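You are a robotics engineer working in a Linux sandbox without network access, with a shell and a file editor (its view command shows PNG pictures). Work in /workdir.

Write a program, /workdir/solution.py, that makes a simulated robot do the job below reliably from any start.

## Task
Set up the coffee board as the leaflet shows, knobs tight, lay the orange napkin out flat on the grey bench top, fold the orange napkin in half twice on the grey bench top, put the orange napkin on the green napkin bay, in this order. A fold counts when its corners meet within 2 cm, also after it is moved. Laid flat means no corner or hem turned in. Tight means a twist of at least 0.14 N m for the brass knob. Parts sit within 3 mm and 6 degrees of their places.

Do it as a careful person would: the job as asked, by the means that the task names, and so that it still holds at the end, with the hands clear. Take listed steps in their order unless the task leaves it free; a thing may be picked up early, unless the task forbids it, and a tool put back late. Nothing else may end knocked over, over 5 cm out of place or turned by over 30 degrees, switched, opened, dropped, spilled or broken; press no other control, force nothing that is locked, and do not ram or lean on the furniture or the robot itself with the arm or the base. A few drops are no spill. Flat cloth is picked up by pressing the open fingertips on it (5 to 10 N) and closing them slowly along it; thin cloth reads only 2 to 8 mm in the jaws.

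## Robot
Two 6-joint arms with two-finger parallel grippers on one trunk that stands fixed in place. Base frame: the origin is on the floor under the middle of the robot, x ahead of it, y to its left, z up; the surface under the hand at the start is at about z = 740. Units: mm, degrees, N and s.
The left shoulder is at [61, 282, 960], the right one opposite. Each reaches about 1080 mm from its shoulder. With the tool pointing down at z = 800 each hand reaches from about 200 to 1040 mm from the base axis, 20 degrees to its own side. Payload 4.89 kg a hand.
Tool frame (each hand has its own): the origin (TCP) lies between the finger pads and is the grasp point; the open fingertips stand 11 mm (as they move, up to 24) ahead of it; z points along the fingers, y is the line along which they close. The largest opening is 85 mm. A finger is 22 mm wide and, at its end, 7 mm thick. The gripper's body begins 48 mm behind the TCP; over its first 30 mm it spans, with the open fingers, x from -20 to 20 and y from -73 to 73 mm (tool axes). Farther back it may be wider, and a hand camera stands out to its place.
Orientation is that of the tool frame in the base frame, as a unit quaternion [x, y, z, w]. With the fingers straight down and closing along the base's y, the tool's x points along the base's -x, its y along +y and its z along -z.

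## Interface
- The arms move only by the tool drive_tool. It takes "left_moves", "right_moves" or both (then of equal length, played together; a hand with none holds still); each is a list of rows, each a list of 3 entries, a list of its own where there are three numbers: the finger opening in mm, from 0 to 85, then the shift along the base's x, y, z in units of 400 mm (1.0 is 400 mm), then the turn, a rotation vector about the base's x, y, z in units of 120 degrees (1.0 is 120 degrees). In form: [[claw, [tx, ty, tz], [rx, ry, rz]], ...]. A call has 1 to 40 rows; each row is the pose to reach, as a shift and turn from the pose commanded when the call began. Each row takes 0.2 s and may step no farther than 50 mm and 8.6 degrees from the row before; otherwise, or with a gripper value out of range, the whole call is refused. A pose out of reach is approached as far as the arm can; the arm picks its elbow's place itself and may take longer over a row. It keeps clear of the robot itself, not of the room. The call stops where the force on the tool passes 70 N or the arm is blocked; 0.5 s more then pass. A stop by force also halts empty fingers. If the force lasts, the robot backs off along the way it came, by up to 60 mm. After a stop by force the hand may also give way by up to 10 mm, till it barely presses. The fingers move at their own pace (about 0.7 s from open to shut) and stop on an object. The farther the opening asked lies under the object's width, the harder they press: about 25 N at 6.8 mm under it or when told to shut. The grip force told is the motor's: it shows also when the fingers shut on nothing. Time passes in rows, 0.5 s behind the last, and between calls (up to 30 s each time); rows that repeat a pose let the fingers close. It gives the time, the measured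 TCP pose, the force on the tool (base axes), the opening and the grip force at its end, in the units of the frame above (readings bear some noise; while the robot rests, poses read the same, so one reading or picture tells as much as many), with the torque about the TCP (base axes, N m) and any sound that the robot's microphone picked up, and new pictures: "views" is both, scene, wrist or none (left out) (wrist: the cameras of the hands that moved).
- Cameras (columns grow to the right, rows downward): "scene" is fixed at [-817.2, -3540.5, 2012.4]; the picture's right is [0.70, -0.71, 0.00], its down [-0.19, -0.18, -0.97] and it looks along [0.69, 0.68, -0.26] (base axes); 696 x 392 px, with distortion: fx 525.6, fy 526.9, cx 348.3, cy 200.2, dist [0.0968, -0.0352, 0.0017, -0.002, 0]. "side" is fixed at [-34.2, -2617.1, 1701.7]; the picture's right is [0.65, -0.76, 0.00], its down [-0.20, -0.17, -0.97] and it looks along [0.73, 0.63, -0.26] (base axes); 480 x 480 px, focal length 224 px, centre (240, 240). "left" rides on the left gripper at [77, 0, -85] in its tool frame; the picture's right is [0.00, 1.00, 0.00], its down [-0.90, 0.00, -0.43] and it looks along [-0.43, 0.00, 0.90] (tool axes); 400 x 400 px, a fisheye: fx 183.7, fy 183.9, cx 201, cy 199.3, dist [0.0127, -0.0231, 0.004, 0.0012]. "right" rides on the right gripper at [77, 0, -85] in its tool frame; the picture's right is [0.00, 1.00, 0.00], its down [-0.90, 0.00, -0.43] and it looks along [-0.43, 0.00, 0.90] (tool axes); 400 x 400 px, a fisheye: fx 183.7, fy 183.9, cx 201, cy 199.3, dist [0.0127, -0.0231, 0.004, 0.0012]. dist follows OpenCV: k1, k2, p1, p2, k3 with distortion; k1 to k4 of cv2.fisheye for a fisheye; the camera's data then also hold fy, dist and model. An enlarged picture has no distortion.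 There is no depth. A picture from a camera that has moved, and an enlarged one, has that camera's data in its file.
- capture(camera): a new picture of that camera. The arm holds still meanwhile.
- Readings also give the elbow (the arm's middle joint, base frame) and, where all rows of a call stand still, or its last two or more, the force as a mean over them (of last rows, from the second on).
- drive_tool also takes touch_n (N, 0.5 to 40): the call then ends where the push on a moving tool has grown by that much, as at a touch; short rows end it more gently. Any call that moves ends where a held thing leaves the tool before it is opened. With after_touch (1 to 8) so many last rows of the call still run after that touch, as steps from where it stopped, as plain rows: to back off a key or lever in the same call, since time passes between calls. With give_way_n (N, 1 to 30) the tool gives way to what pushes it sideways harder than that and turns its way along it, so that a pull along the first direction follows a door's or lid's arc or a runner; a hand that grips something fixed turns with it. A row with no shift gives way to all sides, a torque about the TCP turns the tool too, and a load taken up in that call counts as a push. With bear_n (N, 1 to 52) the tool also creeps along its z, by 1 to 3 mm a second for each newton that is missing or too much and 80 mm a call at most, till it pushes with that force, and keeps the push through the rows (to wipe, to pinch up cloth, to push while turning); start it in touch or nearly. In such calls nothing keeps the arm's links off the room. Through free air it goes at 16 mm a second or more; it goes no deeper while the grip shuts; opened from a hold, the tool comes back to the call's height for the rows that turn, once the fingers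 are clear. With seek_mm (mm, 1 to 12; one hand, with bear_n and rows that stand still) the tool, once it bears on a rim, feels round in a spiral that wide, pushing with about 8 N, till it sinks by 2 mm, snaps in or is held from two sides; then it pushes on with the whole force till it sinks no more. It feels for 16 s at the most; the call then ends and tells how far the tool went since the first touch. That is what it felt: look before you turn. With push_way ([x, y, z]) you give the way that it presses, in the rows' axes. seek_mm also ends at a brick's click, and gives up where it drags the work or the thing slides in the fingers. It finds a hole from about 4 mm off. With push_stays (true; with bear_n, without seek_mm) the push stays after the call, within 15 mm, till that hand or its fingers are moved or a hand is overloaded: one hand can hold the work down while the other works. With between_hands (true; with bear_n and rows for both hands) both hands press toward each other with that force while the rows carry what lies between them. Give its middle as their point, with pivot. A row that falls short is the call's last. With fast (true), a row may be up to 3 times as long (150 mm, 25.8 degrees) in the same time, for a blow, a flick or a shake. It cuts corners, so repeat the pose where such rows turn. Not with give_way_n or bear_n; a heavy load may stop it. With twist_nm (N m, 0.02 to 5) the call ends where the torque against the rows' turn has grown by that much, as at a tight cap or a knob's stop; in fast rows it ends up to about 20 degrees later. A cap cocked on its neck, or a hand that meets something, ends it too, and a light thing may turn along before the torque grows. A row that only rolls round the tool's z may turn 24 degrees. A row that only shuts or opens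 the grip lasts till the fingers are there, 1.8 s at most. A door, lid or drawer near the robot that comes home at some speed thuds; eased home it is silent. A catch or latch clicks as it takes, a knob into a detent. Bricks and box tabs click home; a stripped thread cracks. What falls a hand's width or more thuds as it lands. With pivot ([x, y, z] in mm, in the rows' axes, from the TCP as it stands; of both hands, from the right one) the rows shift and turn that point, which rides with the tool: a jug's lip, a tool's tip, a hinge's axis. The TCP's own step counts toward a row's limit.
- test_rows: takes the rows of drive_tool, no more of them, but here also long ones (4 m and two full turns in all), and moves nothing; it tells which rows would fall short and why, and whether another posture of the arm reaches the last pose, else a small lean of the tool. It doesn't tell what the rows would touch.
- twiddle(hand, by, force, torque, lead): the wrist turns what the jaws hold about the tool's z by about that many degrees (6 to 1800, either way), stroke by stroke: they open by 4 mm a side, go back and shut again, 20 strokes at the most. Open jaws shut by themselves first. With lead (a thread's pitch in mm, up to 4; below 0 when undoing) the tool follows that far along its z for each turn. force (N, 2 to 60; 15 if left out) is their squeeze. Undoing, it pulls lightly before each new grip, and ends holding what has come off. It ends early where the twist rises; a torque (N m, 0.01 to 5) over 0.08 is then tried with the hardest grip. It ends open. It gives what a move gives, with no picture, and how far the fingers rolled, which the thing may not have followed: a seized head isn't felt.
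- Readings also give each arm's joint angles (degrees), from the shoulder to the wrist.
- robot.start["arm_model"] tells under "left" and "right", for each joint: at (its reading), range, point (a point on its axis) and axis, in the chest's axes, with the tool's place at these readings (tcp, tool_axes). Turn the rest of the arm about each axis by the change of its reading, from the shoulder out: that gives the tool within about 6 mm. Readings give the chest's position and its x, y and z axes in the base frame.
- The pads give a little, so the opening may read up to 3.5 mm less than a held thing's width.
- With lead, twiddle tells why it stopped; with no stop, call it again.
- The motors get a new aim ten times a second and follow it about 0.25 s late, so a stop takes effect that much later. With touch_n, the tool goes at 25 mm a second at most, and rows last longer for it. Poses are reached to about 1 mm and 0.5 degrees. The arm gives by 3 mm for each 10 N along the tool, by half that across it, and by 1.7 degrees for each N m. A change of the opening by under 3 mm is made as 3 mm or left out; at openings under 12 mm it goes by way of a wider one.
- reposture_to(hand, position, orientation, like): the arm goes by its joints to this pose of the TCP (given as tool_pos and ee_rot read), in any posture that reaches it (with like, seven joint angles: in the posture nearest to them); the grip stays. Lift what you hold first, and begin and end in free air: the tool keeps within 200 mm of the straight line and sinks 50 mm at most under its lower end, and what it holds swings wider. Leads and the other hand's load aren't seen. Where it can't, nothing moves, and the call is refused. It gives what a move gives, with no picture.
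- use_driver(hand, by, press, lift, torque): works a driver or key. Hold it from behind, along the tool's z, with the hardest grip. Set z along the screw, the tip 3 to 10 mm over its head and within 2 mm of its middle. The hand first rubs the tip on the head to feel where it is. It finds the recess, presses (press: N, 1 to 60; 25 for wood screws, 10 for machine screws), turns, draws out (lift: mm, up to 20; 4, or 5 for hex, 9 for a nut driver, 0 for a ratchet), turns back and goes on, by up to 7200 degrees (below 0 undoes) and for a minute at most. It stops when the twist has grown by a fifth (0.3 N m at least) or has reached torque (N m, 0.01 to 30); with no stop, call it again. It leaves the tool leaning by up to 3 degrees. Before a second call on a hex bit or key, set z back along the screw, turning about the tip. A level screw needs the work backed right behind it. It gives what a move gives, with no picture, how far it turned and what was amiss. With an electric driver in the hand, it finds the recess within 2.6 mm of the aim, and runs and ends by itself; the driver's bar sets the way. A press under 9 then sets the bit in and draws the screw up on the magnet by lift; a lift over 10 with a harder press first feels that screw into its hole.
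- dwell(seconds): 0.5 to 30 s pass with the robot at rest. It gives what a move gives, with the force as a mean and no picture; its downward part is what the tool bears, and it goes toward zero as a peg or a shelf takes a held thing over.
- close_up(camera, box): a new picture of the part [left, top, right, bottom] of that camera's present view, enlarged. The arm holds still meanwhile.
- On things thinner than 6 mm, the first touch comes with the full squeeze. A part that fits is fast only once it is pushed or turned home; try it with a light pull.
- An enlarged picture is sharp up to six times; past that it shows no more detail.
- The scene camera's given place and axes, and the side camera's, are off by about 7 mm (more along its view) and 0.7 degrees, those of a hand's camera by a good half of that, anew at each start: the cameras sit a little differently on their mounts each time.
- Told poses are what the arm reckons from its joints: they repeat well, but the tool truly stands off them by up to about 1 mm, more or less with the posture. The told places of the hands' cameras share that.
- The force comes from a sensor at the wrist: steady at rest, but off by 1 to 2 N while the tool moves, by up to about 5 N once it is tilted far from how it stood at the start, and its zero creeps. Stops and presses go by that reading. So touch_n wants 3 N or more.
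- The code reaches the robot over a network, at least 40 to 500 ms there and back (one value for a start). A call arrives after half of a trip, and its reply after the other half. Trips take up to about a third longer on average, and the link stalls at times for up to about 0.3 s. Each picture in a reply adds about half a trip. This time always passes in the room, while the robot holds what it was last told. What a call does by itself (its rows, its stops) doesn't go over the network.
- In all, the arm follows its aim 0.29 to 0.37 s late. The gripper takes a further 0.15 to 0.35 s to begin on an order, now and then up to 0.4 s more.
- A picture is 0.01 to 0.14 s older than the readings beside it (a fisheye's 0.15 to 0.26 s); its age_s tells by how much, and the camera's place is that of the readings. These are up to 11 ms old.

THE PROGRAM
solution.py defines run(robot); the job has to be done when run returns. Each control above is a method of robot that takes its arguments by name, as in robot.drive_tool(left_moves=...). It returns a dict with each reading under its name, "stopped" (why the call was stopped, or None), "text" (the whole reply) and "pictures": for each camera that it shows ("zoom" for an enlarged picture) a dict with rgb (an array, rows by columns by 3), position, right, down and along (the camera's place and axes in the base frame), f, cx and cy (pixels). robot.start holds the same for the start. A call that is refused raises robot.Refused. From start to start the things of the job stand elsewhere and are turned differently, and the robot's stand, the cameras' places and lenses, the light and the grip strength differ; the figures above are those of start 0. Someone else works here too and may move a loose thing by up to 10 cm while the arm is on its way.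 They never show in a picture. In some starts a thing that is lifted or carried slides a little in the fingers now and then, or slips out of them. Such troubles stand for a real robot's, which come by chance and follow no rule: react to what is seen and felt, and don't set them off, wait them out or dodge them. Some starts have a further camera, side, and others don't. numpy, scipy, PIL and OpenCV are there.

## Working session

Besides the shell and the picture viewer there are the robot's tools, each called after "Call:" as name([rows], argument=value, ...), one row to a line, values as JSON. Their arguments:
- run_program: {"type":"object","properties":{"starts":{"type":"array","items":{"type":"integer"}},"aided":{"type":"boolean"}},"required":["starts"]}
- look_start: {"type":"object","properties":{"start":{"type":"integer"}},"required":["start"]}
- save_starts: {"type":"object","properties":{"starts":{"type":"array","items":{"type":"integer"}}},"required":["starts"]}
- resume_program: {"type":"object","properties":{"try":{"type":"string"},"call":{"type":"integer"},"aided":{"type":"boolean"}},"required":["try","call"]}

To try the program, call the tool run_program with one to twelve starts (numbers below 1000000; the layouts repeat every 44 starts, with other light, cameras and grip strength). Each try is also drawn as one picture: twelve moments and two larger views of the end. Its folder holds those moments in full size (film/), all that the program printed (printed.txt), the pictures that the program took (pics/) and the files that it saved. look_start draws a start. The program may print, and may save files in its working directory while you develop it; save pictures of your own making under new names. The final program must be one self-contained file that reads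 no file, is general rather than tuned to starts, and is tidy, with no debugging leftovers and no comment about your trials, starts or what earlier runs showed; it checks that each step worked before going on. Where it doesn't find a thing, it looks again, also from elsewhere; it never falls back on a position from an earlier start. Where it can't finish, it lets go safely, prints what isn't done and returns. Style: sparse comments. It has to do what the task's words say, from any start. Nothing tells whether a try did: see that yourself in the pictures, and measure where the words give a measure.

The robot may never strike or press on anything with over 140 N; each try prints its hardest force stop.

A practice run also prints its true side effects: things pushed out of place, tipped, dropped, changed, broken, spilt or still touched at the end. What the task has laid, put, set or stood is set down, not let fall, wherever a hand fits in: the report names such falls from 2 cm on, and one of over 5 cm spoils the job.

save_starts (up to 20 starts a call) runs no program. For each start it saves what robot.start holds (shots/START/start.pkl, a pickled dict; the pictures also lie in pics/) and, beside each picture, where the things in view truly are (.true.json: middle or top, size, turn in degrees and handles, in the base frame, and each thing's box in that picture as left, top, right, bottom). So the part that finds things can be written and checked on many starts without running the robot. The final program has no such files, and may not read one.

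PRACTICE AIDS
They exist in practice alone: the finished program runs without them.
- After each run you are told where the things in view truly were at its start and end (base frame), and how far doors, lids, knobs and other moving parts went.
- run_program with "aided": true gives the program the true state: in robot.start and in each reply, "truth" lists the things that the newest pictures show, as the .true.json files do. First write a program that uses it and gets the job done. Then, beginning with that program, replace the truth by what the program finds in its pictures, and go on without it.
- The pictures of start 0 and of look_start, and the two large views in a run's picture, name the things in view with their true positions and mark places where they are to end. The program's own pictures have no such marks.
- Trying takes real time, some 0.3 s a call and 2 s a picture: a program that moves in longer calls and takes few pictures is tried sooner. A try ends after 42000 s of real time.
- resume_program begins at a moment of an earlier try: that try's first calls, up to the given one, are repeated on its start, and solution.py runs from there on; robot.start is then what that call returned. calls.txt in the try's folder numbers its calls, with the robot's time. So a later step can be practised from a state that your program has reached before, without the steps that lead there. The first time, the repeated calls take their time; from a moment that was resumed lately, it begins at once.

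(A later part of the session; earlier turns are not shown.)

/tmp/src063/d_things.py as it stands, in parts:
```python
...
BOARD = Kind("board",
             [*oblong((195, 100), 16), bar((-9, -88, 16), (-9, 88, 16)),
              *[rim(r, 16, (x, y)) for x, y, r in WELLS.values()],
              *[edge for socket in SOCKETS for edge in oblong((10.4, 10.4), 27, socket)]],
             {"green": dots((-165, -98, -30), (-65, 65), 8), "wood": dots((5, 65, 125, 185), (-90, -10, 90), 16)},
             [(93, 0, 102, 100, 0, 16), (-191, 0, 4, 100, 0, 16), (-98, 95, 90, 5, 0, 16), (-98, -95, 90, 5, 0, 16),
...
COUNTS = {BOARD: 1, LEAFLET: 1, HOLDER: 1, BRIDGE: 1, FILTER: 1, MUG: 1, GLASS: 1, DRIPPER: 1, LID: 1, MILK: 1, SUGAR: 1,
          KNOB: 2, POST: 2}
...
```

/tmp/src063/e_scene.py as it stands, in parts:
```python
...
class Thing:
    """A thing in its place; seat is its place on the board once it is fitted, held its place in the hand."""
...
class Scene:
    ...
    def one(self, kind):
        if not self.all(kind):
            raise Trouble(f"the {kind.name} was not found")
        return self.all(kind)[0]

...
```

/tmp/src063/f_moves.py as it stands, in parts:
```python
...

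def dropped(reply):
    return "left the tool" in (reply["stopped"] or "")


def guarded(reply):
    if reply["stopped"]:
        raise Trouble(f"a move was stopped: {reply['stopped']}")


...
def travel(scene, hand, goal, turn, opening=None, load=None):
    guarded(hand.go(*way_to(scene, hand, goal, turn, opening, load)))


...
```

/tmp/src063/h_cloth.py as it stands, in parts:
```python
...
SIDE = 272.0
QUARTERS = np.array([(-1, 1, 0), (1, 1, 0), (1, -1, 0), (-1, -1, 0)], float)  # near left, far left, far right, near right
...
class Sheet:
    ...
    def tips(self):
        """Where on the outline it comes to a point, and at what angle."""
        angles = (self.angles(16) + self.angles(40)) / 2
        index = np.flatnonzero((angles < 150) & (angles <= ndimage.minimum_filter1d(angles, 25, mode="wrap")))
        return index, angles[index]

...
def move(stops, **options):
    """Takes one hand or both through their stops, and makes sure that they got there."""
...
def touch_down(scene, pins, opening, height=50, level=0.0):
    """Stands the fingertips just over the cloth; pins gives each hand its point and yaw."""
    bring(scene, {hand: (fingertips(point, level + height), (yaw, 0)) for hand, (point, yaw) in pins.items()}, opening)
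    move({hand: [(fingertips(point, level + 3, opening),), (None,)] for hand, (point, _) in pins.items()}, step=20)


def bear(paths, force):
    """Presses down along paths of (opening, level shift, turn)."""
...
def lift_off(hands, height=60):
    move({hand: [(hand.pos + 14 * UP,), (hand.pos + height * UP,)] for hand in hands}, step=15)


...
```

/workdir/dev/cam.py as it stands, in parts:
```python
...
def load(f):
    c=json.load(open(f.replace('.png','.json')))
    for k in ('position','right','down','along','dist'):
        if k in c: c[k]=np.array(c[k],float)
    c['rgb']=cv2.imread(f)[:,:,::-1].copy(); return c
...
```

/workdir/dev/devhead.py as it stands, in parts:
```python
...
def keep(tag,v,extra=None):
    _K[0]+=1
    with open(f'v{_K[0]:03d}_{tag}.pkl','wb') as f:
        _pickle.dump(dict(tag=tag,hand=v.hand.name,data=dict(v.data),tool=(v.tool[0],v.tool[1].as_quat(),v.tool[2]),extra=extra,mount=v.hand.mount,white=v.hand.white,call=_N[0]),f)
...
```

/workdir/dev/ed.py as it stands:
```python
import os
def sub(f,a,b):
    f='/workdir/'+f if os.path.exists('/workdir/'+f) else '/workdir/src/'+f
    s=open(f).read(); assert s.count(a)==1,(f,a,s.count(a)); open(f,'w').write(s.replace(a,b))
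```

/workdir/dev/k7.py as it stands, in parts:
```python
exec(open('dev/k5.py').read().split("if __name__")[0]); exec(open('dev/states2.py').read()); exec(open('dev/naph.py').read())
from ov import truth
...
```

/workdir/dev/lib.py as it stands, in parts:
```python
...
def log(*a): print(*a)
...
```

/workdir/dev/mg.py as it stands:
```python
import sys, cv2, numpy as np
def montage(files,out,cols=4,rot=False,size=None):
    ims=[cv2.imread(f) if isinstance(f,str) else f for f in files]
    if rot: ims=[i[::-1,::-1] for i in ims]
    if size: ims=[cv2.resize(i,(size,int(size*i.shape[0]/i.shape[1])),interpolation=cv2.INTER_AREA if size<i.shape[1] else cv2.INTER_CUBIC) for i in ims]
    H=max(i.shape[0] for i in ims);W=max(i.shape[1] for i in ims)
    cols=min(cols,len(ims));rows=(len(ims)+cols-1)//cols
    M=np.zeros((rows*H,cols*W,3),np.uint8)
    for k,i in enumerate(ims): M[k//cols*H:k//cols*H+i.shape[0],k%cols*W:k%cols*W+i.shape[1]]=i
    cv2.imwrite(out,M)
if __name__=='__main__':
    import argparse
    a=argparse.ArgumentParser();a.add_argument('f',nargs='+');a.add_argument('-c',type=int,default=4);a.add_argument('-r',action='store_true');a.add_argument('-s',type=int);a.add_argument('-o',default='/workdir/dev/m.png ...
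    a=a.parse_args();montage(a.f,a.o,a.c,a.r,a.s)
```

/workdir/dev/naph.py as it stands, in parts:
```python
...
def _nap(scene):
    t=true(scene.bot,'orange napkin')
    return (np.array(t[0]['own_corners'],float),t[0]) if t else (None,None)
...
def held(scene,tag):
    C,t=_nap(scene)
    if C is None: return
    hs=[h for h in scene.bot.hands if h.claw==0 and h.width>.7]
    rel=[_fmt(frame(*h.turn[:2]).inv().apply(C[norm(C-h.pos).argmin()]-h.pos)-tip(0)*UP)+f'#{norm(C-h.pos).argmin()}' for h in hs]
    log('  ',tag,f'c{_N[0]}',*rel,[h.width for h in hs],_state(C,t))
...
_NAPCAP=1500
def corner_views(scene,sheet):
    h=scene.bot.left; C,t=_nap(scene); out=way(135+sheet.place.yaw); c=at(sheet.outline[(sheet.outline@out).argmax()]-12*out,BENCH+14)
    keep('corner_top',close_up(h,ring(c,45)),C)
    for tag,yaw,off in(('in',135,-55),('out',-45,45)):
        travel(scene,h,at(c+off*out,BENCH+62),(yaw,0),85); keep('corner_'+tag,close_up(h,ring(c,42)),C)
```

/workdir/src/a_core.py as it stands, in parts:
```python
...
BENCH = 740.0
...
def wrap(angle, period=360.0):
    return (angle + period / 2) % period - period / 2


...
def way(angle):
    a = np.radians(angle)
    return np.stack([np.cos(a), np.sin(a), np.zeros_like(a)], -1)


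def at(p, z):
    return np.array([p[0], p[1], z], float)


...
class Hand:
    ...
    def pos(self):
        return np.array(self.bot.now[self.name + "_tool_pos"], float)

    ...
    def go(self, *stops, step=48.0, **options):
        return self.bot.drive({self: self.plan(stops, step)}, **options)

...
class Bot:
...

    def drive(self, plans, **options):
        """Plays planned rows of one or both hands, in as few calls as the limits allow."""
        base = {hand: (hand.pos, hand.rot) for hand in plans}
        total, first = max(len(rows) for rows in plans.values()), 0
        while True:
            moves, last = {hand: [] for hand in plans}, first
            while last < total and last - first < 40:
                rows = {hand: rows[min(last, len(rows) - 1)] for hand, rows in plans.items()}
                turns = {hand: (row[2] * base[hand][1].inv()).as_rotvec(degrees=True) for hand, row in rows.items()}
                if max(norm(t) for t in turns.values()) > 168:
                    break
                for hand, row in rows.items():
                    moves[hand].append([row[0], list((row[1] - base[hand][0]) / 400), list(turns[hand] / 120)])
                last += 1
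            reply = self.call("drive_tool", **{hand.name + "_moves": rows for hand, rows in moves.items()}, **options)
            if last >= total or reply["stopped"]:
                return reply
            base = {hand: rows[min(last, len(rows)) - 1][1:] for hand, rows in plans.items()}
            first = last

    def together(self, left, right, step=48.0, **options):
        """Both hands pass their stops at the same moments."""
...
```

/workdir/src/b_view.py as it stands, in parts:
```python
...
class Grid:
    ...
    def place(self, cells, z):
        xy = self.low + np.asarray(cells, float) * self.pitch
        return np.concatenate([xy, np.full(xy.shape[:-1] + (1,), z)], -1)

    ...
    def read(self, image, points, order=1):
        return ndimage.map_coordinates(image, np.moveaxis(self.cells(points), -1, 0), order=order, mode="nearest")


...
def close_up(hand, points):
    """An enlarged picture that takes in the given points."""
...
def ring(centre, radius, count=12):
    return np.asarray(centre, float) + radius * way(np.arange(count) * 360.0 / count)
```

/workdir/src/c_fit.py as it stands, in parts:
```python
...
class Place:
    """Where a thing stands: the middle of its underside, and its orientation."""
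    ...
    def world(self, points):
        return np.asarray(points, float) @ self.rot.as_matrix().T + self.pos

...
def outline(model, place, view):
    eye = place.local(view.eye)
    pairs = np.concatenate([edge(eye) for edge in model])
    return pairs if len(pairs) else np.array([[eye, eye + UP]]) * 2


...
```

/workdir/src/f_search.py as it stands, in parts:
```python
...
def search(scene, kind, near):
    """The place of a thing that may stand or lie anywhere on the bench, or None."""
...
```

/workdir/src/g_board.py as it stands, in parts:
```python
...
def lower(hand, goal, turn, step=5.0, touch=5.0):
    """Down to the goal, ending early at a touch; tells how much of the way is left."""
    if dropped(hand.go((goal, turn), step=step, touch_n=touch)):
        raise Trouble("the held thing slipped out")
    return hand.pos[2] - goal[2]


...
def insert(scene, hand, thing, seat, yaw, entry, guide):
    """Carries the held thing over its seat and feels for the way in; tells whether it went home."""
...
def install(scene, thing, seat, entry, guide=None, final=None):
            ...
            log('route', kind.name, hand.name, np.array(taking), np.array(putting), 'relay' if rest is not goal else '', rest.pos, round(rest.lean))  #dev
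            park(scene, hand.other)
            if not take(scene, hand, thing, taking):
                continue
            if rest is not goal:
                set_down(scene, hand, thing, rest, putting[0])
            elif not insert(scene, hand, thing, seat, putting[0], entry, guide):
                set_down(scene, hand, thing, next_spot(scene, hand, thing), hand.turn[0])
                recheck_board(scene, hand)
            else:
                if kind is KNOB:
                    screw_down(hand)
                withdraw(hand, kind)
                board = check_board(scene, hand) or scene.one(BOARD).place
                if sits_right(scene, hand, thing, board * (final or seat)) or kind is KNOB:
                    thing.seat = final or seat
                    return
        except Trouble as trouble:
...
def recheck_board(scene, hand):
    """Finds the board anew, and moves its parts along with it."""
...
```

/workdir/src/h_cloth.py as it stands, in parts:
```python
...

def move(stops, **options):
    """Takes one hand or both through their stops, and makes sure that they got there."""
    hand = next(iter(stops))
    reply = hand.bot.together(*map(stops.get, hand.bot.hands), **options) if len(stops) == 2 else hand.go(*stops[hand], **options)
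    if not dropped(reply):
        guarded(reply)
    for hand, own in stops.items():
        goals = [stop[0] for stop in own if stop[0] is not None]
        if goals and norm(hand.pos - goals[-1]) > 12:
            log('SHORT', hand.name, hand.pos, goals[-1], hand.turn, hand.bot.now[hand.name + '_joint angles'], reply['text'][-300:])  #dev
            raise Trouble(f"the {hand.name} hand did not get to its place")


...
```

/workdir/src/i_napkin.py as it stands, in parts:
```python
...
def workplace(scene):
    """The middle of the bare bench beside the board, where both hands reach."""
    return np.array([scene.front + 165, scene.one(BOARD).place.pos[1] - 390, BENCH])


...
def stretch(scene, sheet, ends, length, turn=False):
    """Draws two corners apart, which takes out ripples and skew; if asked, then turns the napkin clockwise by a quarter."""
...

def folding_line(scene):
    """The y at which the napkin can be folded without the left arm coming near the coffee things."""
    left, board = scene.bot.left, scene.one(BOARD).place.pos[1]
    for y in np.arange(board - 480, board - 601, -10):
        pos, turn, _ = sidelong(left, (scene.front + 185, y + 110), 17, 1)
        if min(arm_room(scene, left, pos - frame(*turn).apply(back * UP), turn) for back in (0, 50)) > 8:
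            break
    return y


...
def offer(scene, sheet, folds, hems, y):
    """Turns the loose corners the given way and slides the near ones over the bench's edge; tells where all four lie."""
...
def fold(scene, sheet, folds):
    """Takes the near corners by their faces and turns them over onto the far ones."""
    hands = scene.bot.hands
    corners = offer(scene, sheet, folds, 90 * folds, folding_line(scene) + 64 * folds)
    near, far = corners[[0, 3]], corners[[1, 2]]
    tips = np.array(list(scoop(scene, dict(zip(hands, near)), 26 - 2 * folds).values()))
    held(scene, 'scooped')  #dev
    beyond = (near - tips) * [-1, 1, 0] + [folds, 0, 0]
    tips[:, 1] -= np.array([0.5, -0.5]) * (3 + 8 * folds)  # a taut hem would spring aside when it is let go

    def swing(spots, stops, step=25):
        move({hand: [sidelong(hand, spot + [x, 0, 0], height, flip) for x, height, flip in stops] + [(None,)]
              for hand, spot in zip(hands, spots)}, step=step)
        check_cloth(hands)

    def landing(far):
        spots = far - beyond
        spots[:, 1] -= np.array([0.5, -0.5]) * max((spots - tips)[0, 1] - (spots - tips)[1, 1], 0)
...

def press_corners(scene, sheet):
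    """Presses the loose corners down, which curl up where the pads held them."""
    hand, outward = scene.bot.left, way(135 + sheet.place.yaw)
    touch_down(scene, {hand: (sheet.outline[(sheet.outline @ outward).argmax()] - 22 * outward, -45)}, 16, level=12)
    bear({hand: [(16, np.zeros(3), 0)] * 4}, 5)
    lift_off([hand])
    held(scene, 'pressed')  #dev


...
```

```bash
cd /workdir && python3 dev/mg.py runs/063_start73/s{42,43,44,45,62}_look.png runs/063_start78/s{41,44,48,52,56,59,61,63,65,67}_look.png -c 5 -s 300; grep -A4 "^s4[2345] " runs/063_start73/log.txt | cut -c1-200 | head -14; grep -A3 "^s6[135] " runs/063_start78/log.txt | cut -c1-200; grep SHORT runs/063_start78/log.txt | cut -c1-300
```

```text
s42 t1631 c649 look sh 0.97 size [277,269] yaw 1 at [592,-72] sq [256,94] | open 0.95 sides [270,272,274,259] diag 385 376 z [7,1,6,2]
   est [268. 267. 257. 270.] [370. 381.] [ 2. -6.  2. -1.]
s43 t1648 c657 look sh 0.97 size [275,270] yaw 0 at [590,-74] sq [253,97] | open 0.95 sides [268,274,274,257] diag 385 374 z [8,1,5,2]
   est [269. 265. 254. 270.] [368. 379.] [ 0. -6.  1.  0.]
  pull 0.0 [array([-0.5, -2.3,  4.5]), array([-0.8,  3.2,  5.6])]
s44 t1660 c664 look sh 0.97 size [275,272] yaw 0 at [591,-72] sq [257,97] | open 0.95 sides [270,272,274,260] diag 384 377 z [8,1,6,2]
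   est [268. 267. 258. 270.] [371. 381.] [ 3. -7.  2. -1.]
s45 t1677 c672 look sh 0.97 size [276,272] yaw 0 at [590,-74] sq [256,97] | open 0.96 sides [269,274,275,258] diag 385 376 z [8,1,5,2]
   est [270. 265. 256. 271.] [370. 380.] [ 2. -6.  0.  1.]
  pull 0.0 [array([-1. , -2.6,  5.9]), array([-0.7,  3.3,  5.6])]
s46 t1689 c679 look sh 0.97 size [278,269] yaw 1 at [592,-71] sq [255,96] | open 0.95 sides [271,271,274,259] diag 384 376 z [7,1,6,2]
   est [268. 268. 257. 271.] [371. 381.] [ 1. -7.  2. -2.]
s61 t2126 c857 look sh 0.89 size [278,268] yaw -1 at [591,-82] sq [229,106] | open 0.88 sides [256,268,267,214] diag 328 379 z [1,5,5,1]
   est [264. 262. 232. 256.] [344. 372.] [ 1.  5. -0. -2.]
  pull 0.0 [array([-0.4, -3.7,  4.2]), array([0.8, 4. , 4.5])]
s62 t2139 c864 look sh 0.89 size [278,268] yaw -1 at [591,-82] sq [237,104] | open 0.88 sides [257,267,267,216] diag 333 376 z [1,5,5,1]
--
s63 t2158 c872 look sh 0.89 size [272,270] yaw -2 at [591,-82] sq [235,106] | open 0.88 sides [257,267,267,215] diag 332 376 z [1,5,5,1]
   est [263. 261. 235. 255.] [347. 369.] [1. 5. 2. 1.]
  pull 0.0 [array([-1. , -3.7,  6.1]), array([1. , 3.4, 4.2])]
s64 t2171 c879 look sh 0.89 size [278,267] yaw -1 at [591,-83] sq [236,104] | open 0.88 sides [257,266,267,216] diag 333 376 z [1,5,5,1]
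--
s65 t2190 c887 look sh 0.89 size [275,268] yaw -1 at [591,-83] sq [234,105] | open 0.87 sides [257,266,266,215] diag 332 375 z [1,5,5,1]
   est [262. 263. 235. 255.] [347. 369.] [-0.  4.  2. -0.]
  pull 0.0 [array([-1.5, -3.6,  4.7]), array([0.5, 3.9, 4.7])]
s66 t2204 c894 look sh 0.90 size [279,266] yaw -1 at [591,-83] sq [237,105] | open 0.88 sides [258,266,267,218] diag 334 377 z [1,5,5,1]
SHORT left [705.6  36.6 796.1] [706.3  34.1 824.8] [0. 0. 0.] [20.4, 46.9, 0.0, 75.9, 122.4, 90.0, 20.4]  the tool's z of: [190.0, -150.0]
SHORT left [709.  102.2 799. ] [708.8 100.5 824.8] [0. 0. 0.] [15.5, 43.4, 0.0, 82.1, 125.3, 90.2, 15.5] ol's z of: [190.0, -160.0]
```

View /workdir/dev/m.png

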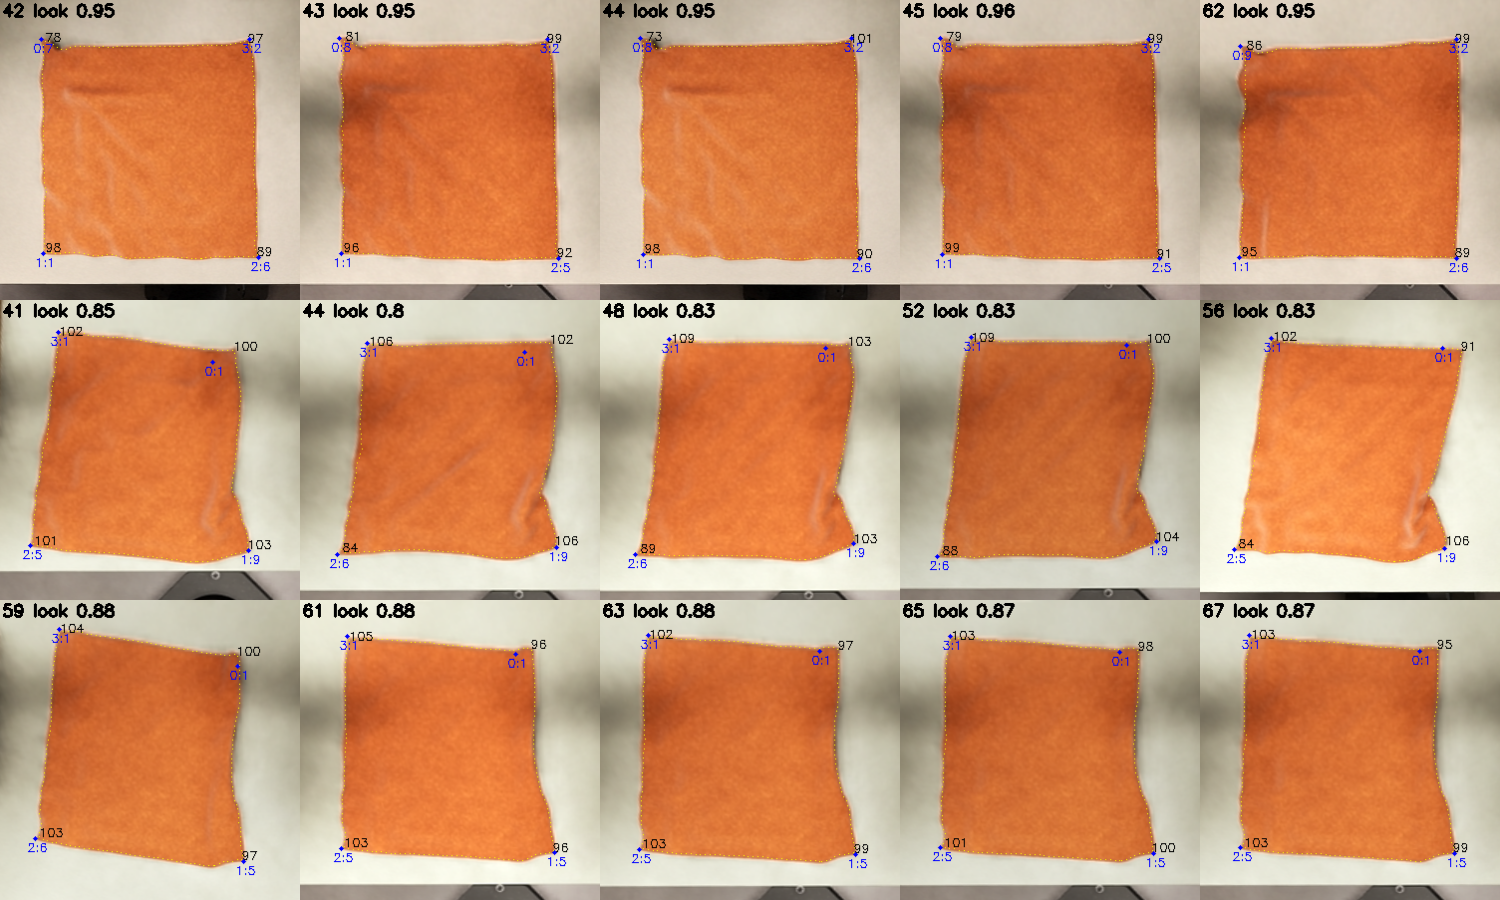

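```bash
cd /workdir && cat dev/shim.py dev/st.py dev/n1.py | cut -c1-260; grep -B1 -A1 "705.6, 36.6, 796.1" runs/063_start78/trace.txt | cut -c1-900; grep -l STATE runs/*/log.txt | wc -l; ls dev/t2*.py; cat dev/t21.py | head -30
```

```text
ARM={'left': {'at': [11.33, 13.51, 0.0, 89.94, 103.45, 90.0, 11.36], 'range': [[-170.0, 170.0], [-95.0, 112.0], [0.0, 0.0], [2.0, 164.0], [-66.0, 273.0], [-170.0, 170.0], [-175.0, 175.0]], 'point': [[60.0, 420.0, 0.0], [32.9, 284.7, 0.0], [32.9, 284.7, 0.0], [
class Shim:
    def __init__(s,robot):
        s.r=robot; st=dict(robot.start); pics={}
        for n in ('left','right'):
            rep=robot.capture(camera=n); st.update(rep); pics[n]=rep['pictures'][n]
        st['pictures']=pics; st.setdefault('arm_model',ARM); s.start=st
    def __getattr__(s,k): return getattr(s.r,k)
def resumed(robot):
    b=Bot(Shim(robot))
    for h in b.hands:
        h.claw=0.0 if h.width<9 else min(85.0,h.width); z=h.rot.apply(UP); h.turn[0]=heading(h.rot.apply([0,1,0]))-90
        h.turn[1]=round(np.degrees(np.arctan2(z@way(h.turn[0]),-z[2])))
    return b
def restore(robot,state):
    b=resumed(robot); sc=Scene(b); K={k.name:k for k in COUNTS}
    sc.things=[Thing(K[n],Place(p,y)) for n,p,y in state['things']]; sc.fronts=state['fronts']
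    for h,(m,w) in zip(b.hands,state['hands']): h.mount=np.array(m); h.white=np.array(w)
    return b,sc
STATES={'055_start10': {'things': [('board', [755.0, 394.17, 740.0], -91.96), ('leaflet', [933.15, 118.6, 740.0], -82.59), ('filter', [799.47, 299.95, 876.0], -91.69), ('mug', [800.64, 300.33, 748.0], -91.63), ('glass', [691.82, 237.41, 748.0], -91.66), ('lid'
import traceback
def run(robot):
    b,sc=restore(robot,STATES['055_start10']); sc.cloth=np.array([[697,-3,740.]]); _CAP[0]=b.now['time']+750
    try:
        fold_and_stow(sc); log('NAPKIN DONE',b.now['time'])
        fetch_back(sc,look_in_bay(sc)); sketch(sc,look_on_bench(sc),'fetched')
    except Exception as e: log('TROUBLE',traceback.format_exc())
800 t=2004.0 rt=4265 drive_tool {'bear_n': 5} left [706.3, 34.1, 764.8] w=16.4 F=[-0.5, -3.6, 4.9] right [699.7, -205.7, 765.6] w=16.8 F=[0.3, 6.1, 5.6]  []
801 t=2005.3 rt=4269 drive_tool {} left [705.6, 36.6, 796.1] w=15.6 F=[-0.6, 0.2, -0.1] right [699.2, -207.6, 796.9] w=15.9 F=[0.4, 0.9, -1.0] STOP:stopped in row 3 (right hand): the held thing left the tool; the commanded pose is now the measured one ['stopped in row 3 (right hand): the held thing left the tool; the commanded pose is now the measured one']
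802 t=2007.0 rt=4270 drive_tool {} left [705.5, 36.7, 796.4] w=29.6 F=[-0.6, -0.5, -0.5]  []
73
dev/t2.py
dev/t20.py
dev/t21.py
dev/t22.py
exec(open('/workdir/dev/lib.py').read())
pl=Place([707.65, 359.73, 740.0], -85.18); ims=[]
for v in views('runs/062_start87','sheet_*'):
    if v.call>575 or v.hand.name!='left': continue
    px=v.project(pl.world(dots((150,200),(-100,100),16)))
    if v.inside(px).any(): ims.append(draw(v,[(BOARD.edges,pl)],1,f'{v.call} {v.tag}'))
print(len(ims)); show(ims[-10:],5,size=300)
```

```bash
cd /workdir && cat > /tmp/e2.py <<'E'
import sys; sys.path.insert(0,'/workdir/dev')
from ed import sub
sub('a_core.py','''    def drive(self, plans, **options):
        """Plays planned rows of one or both hands, in as few calls as the limits allow."""''','''    def drive(self, plans, on_cloth=False, **options):
        """Plays planned rows of one or both hands; cloth that brushes off a finger does not end the move."""''')
sub('a_core.py','''            if last >= total or reply["stopped"]:
                return reply
            base = {hand: rows[min(last, len(rows)) - 1][1:] for hand, rows in plans.items()}
            first = last
''','''            brushed = re.search(r"row (\\d+).*left the tool", reply["stopped"] or "")
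            if on_cloth and brushed:
                first, base = min(first + int(brushed[1]), last) - 1, {hand: (hand.pos, hand.rot) for hand in plans}
            elif last >= total or reply["stopped"]:
                return reply
            else:
                first, base = last, {hand: rows[min(last, len(rows)) - 1][1:] for hand, rows in plans.items()}
''')
sub('f_moves.py','''def dropped(reply):
    return "left the tool" in (reply["stopped"] or "")


''','')
sub('g_board.py','''    if dropped(hand.go((goal, turn), step=step, touch_n=touch)):''','''    if "left the tool" in (hand.go((goal, turn), step=step, touch_n=touch)["stopped"] or ""):''')
sub('h_cloth.py','''def move(stops, **options):''','''def move(stops, step=48.0):''')
sub('h_cloth.py','''    hand = next(iter(stops))
    reply = hand.bot.together(*map(stops.get, hand.bot.hands), **options) if len(stops) == 2 else hand.go(*stops[hand], **options)
    if not dropped(reply):
        guarded(reply)
''','''    hand, options = next(iter(stops)), dict(step=step, on_cloth=True)
    guarded(hand.bot.together(*map(stops.get, hand.bot.hands), **options) if len(stops) == 2 else hand.go(*stops[hand], **options))
''')
sub('h_cloth.py',", reply['text'][-300:])",")")
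sub('i_napkin.py','''    beyond = (near - tips) * [-1, 1, 0] + [folds, 0, 0]
    tips[:, 1] -= np.array([0.5, -0.5]) * (3 + 8 * folds)  # a taut hem would spring aside when it is let go
''','''    beyond = (near - tips) * [-1, 1, 0] - CREEP[folds]
    tips[:, 1] -= np.array([0.5, -0.5]) * (3 + 6 * folds)  # a taut hem would spring aside when it is let go
''')
sub('i_napkin.py','''def folding_line(scene):''','''# The upper layers creep back when they are let go and carried, so each hand lays them this much farther in each fold.
CREEP = np.array([[(1, 0, 0), (5, 0, 0)], [(-2.5, 6.5, 0), (-2.5, 6.5, 0)]])


def folding_line(scene):''')
sub('i_napkin.py','''def press_corners(scene, sheet):
    """Presses the loose corners down, which curl up where the pads held them."""
    hand, outward = scene.bot.left, way(135 + sheet.place.yaw)
    touch_down(scene, {hand: (sheet.outline[(sheet.outline @ outward).argmax()] - 22 * outward, -45)}, 16, level=12)
    bear({hand: [(16, np.zeros(3), 0)] * 4}, 5)
    lift_off([hand])
    held(scene, 'pressed')  #dev
''','''def press_corners(scene, sheet, bearing):
    """Presses the loose corners down, which curl up where the pads held them."""
    hand, outward = scene.bot.left, way(bearing + sheet.place.yaw)
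    corner = sheet.corner(sheet.outline[(sheet.outline @ outward).argmax()], outward)
    for yaw in wrap(bearing, 180) * np.array([1, -1]):
        touch_down(scene, {hand: (corner - 22 * outward, yaw)}, 16, level=sheet.level - BENCH + 2)
        bear({hand: [(16, np.zeros(3), 0)] * 5}, 5)
        lift_off([hand], 45)
        held(scene, 'pressed')  #dev
''')
sub('i_napkin.py','press_corners(scene, sheet)\n','press_corners(scene, sheet, 135)\n')
sub('i_napkin.py','''    recheck_board(scene, hand)
    corners = offer(scene, sheet, 2''','''    press_corners(scene, sheet, 45 + 90 * round((scene.hems - 45 - sheet.place.yaw) / 90))
    recheck_board(scene, hand)
    corners = offer(scene, sheet, 2''')
E
python3 /tmp/e2.py
cat > dev/t32.py <<'E'
exec(open('/workdir/dev/lib.py').read())
import ast
class R: pass
seen=set()
for f in sorted(glob.glob('runs/*/log.txt')):
    L=[l for l in open(f) if l.startswith('STATE')]
    n=int(f.split('start')[1].split('/')[0])%44
    if not L or n in seen: continue
    seen.add(n); st=ast.literal_eval(L[0][6:])
    r=R(); r.start=pickle.load(open(f'shots/{n}/start.pkl','rb')); b=Bot(r); sc=Scene(b); K={k.name:k for k in COUNTS}
    sc.things=[Thing(K[k],Place(p,y)) for k,p,y in st['things'] if k!='post holder' or p[0]>st['fronts'][0]+400]; sc.fronts=st['fronts']
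    pull=lambda *a:None; slide=lambda *a:None
    res=''
    for off,yaw in (((0,-35),0),((10,-25),5),((-8,-45),-5),((0,-35),10),((0,-35),-10),((25,-10),0),((-20,-35),0)):
        s=R(); c=workplace(sc)+at(off,0); s.middle=c; s.place=Place(c,yaw); C=s.place.world(QUARTERS*134)
        res+='+-'[not stretch(sc,s,C[::2],SIDE*2**.5,True)]+'+-'[not stretch(sc,s,C[1::2],SIDE*2**.5)]+'+-'[not stretch(sc,s,C[[0,3]],SIDE+8)]+'+-'[not stretch(sc,s,C[[1,2]],SIDE+8)]+' '
    print(n,round(sc.front),sc.one(BOARD).place.pos[:2].round(),round(sc.one(BOARD).place.yaw),res)
E
python3 dev/t32.py
```

```text
0 471 [758. 265.] -93 ++++ ++++ ++++ ++++ ++++ ++++ ++++ 
11 421 [707. 405.] -92 ++++ ++++ ++++ ++++ ++++ ++++ ++++ 
35 421 [722. 315.] -91 ++++ ++++ ++++ ++++ ++++ ++++ ++++ 
4 522 [784. 249.] -91 ++++ ++++ ++++ ++++ +-+- ++++ ++++ 
5 472 [752. 283.] -92 ++++ ++++ ++++ ++++ ++++ ++++ ++++ 
6 471 [744. 375.] -93 ++++ ++++ ++++ ++++ ++++ ++++ ++++ 
1 421 [693. 332.] -86 ++++ ++++ ++++ ++++ ++++ ++++ ++++ 
10 472 [755. 394.] -92 ++++ ++++ ++++ ++++ ++++ ++++ ++++ 
12 471 [772. 206.] -91 ++++ ++++ ++++ ++++ ++++ ++++ ++++ 
14 421 [711. 327.] -88 ++++ ++++ ++++ ++++ ++++ ++++ ++++ 
15 470 [766. 414.] -90 ++++ ++++ ++++ ++++ ++++ ++++ ++++ 
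21 421 [695. 432.] -95 ++++ ++++ ++++ ++++ ++++ ++++ ++++ 
3 421 [705. 349.] -92 ++++ ++++ ++++ ++++ ++++ ++++ ++++ 
8 421 [703. 231.] -87 ++++ ++++ ++++ ++++ ++++ ++++ ++++ 
9 471 [761. 381.] -93 ++++ ++++ ++++ ++++ ++++ ++++ ++++ 
13 421 [723. 221.] -91 ++++ ++++ ++++ ++++ ++++ ++++ ++++ 
16 421 [719. 345.] -91 ++++ ++++ ++++ ++++ ++++ ++++ ++++ 
17 421 [698. 369.] -87 ++++ ++++ ++++ ++++ ++++ ++++ ++++ 
18 421 [701. 272.] -92 ++++ ++++ ++++ ++++ ++++ ++++ ++++ 
19 421 [692. 238.] -89 ++++ ++++ ++++ ++++ ++++ ++++ ++++ 
2 471 [750. 244.] -91 ++++ ++++ ++++ ++++ ++++ ++++ ++++ 
20 471 [749. 391.] -90 ++++ ++++ ++++ ++++ ++++ ++++ ++++ 
7 421 [715. 450.] -91 ++++ ++++ ++++ ++++ ++++ ++++ ++++ 
22 421 [723. 378.] -90 ++++ ++++ ++++ ++++ ++++ ++++ ++++ 
23 421 [714. 397.] -88 ++++ ++++ ++++ ++++ ++++ ++++ ++++ 
24 471 [748. 267.] -90 ++++ ++++ ++++ ++++ ++++ ++++ ++++ 
25 420 [705. 390.] -90 ++++ ++++ ++++ ++++ ++++ ++++ ++++ 
27 421 [701. 321.] -92 ++++ ++++ ++++ ++++ ++++ ++++ ++++ 
30 421 [693. 471.] -87 ++++ ++++ ++++ ++++ ++++ ++++ ++++ 
38 421 [697. 296.] -90 ++++ ++++ ++++ ++++ ++++ ++++ ++++ 
33 421 [717. 221.] -92 ++++ ++++ ++++ ++++ ++++ ++++ ++++ Traceback (most recent call last):
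  File "/workdir/dev/t32.py", line 9, in <module>
    seen.add(n); st=ast.literal_eval(L[0][6:])
                    ~~~~~~~~~~~~~~~~^^^^^^^^^^
    node_or_string = parse(node_or_string.lstrip(" \t"), mode='eval')
    return compile(source, filename, mode, flags,
                   _feature_version=feature_version, optimize=optimize)
  File "<unknown>", line 1
    {'things': [('board', [717.11, 328.57, 740.0], -89.29), ('leaflet', [843.93, -37.05, 740.0], -92.67), ('bridge', [742.01, 46.37, 740.0], 90.45), ('filter', [507.62, 367.13, 740.0], 0.0), ('mug', [517.88, 489.53, 740.0], -89.93), ('glass', [463.11, 62.02, 740.0], 0.0), ('dripper', [500.22, 268.88, 740.0], 0.0), ('lid', [508.68, 653.9, 740.0], 0.0), ('milk pot', [552.1, 144.27, 740.0], 0.0), ('sugar pot', [598.03, 582.96, 740.0], 0.0), ('post holder', [702.72, -129.48, 740.0], 94.87), ('knob', [755.89, -277.08, 740.0], 0.0), ('post', [704.6, -157.22, 746.0], 94.69), ('post', [699.65, -101.49, 746.0], 94.85), ('knob', [872.5, -166.61, 740.0], 0.0)], 'fronts': [421.0], 'hands': [([2.31, 2.132, -9.686, -0.176, -0.427, -0.364], [227.033203125, 221.90625, 199.4375]), ([-0.356, 2.533, 2.165, 0.396, -0.031, 0.042], [231.505859375, 231.1494140625, 214.330078125])]} 55
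                                                                                                                                                                                                                                                                                                                                                                                                                                                                                                                                                                                                                                                                                                                                                                                                                                                                                                        ^^
SyntaxError: invalid syntax
```

```bash
cd /workdir && python3 - <<'E'
import sys,re; sys.path.insert(0,'dev')
from ed import sub
s=open('dev/naph.py').read()
s=s[:s.index('def corner_views')]+'''def corner_views(scene,sheet,bearing=135):
    h=scene.bot.left; out=way(bearing+sheet.place.yaw); c=at(sheet.outline[(sheet.outline@out).argmax()]-12*out,sheet.level+2)
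    for tag,by in (('out',0),('a',-40),('b',40))[:3 if bearing==135 else 1]:
        travel(scene,h,at(c+45*way(bearing+by),sheet.level+50),(bearing+by-180,0),85); v=close_up(h,ring(c,42)); keep('corner_'+tag,v,_nap(scene)[0])
'''
open('dev/naph.py','w').write(s)
sub('i_napkin.py','''    recheck_board(scene, hand)
    corners = offer(scene, sheet, 2''','''    corner_views(scene, sheet, 45)  #dev
    recheck_board(scene, hand)
    corners = offer(scene, sheet, 2''')
E
dev/mk.sh dev/naph.py dev/full.py
```

```text
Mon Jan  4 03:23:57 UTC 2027
```

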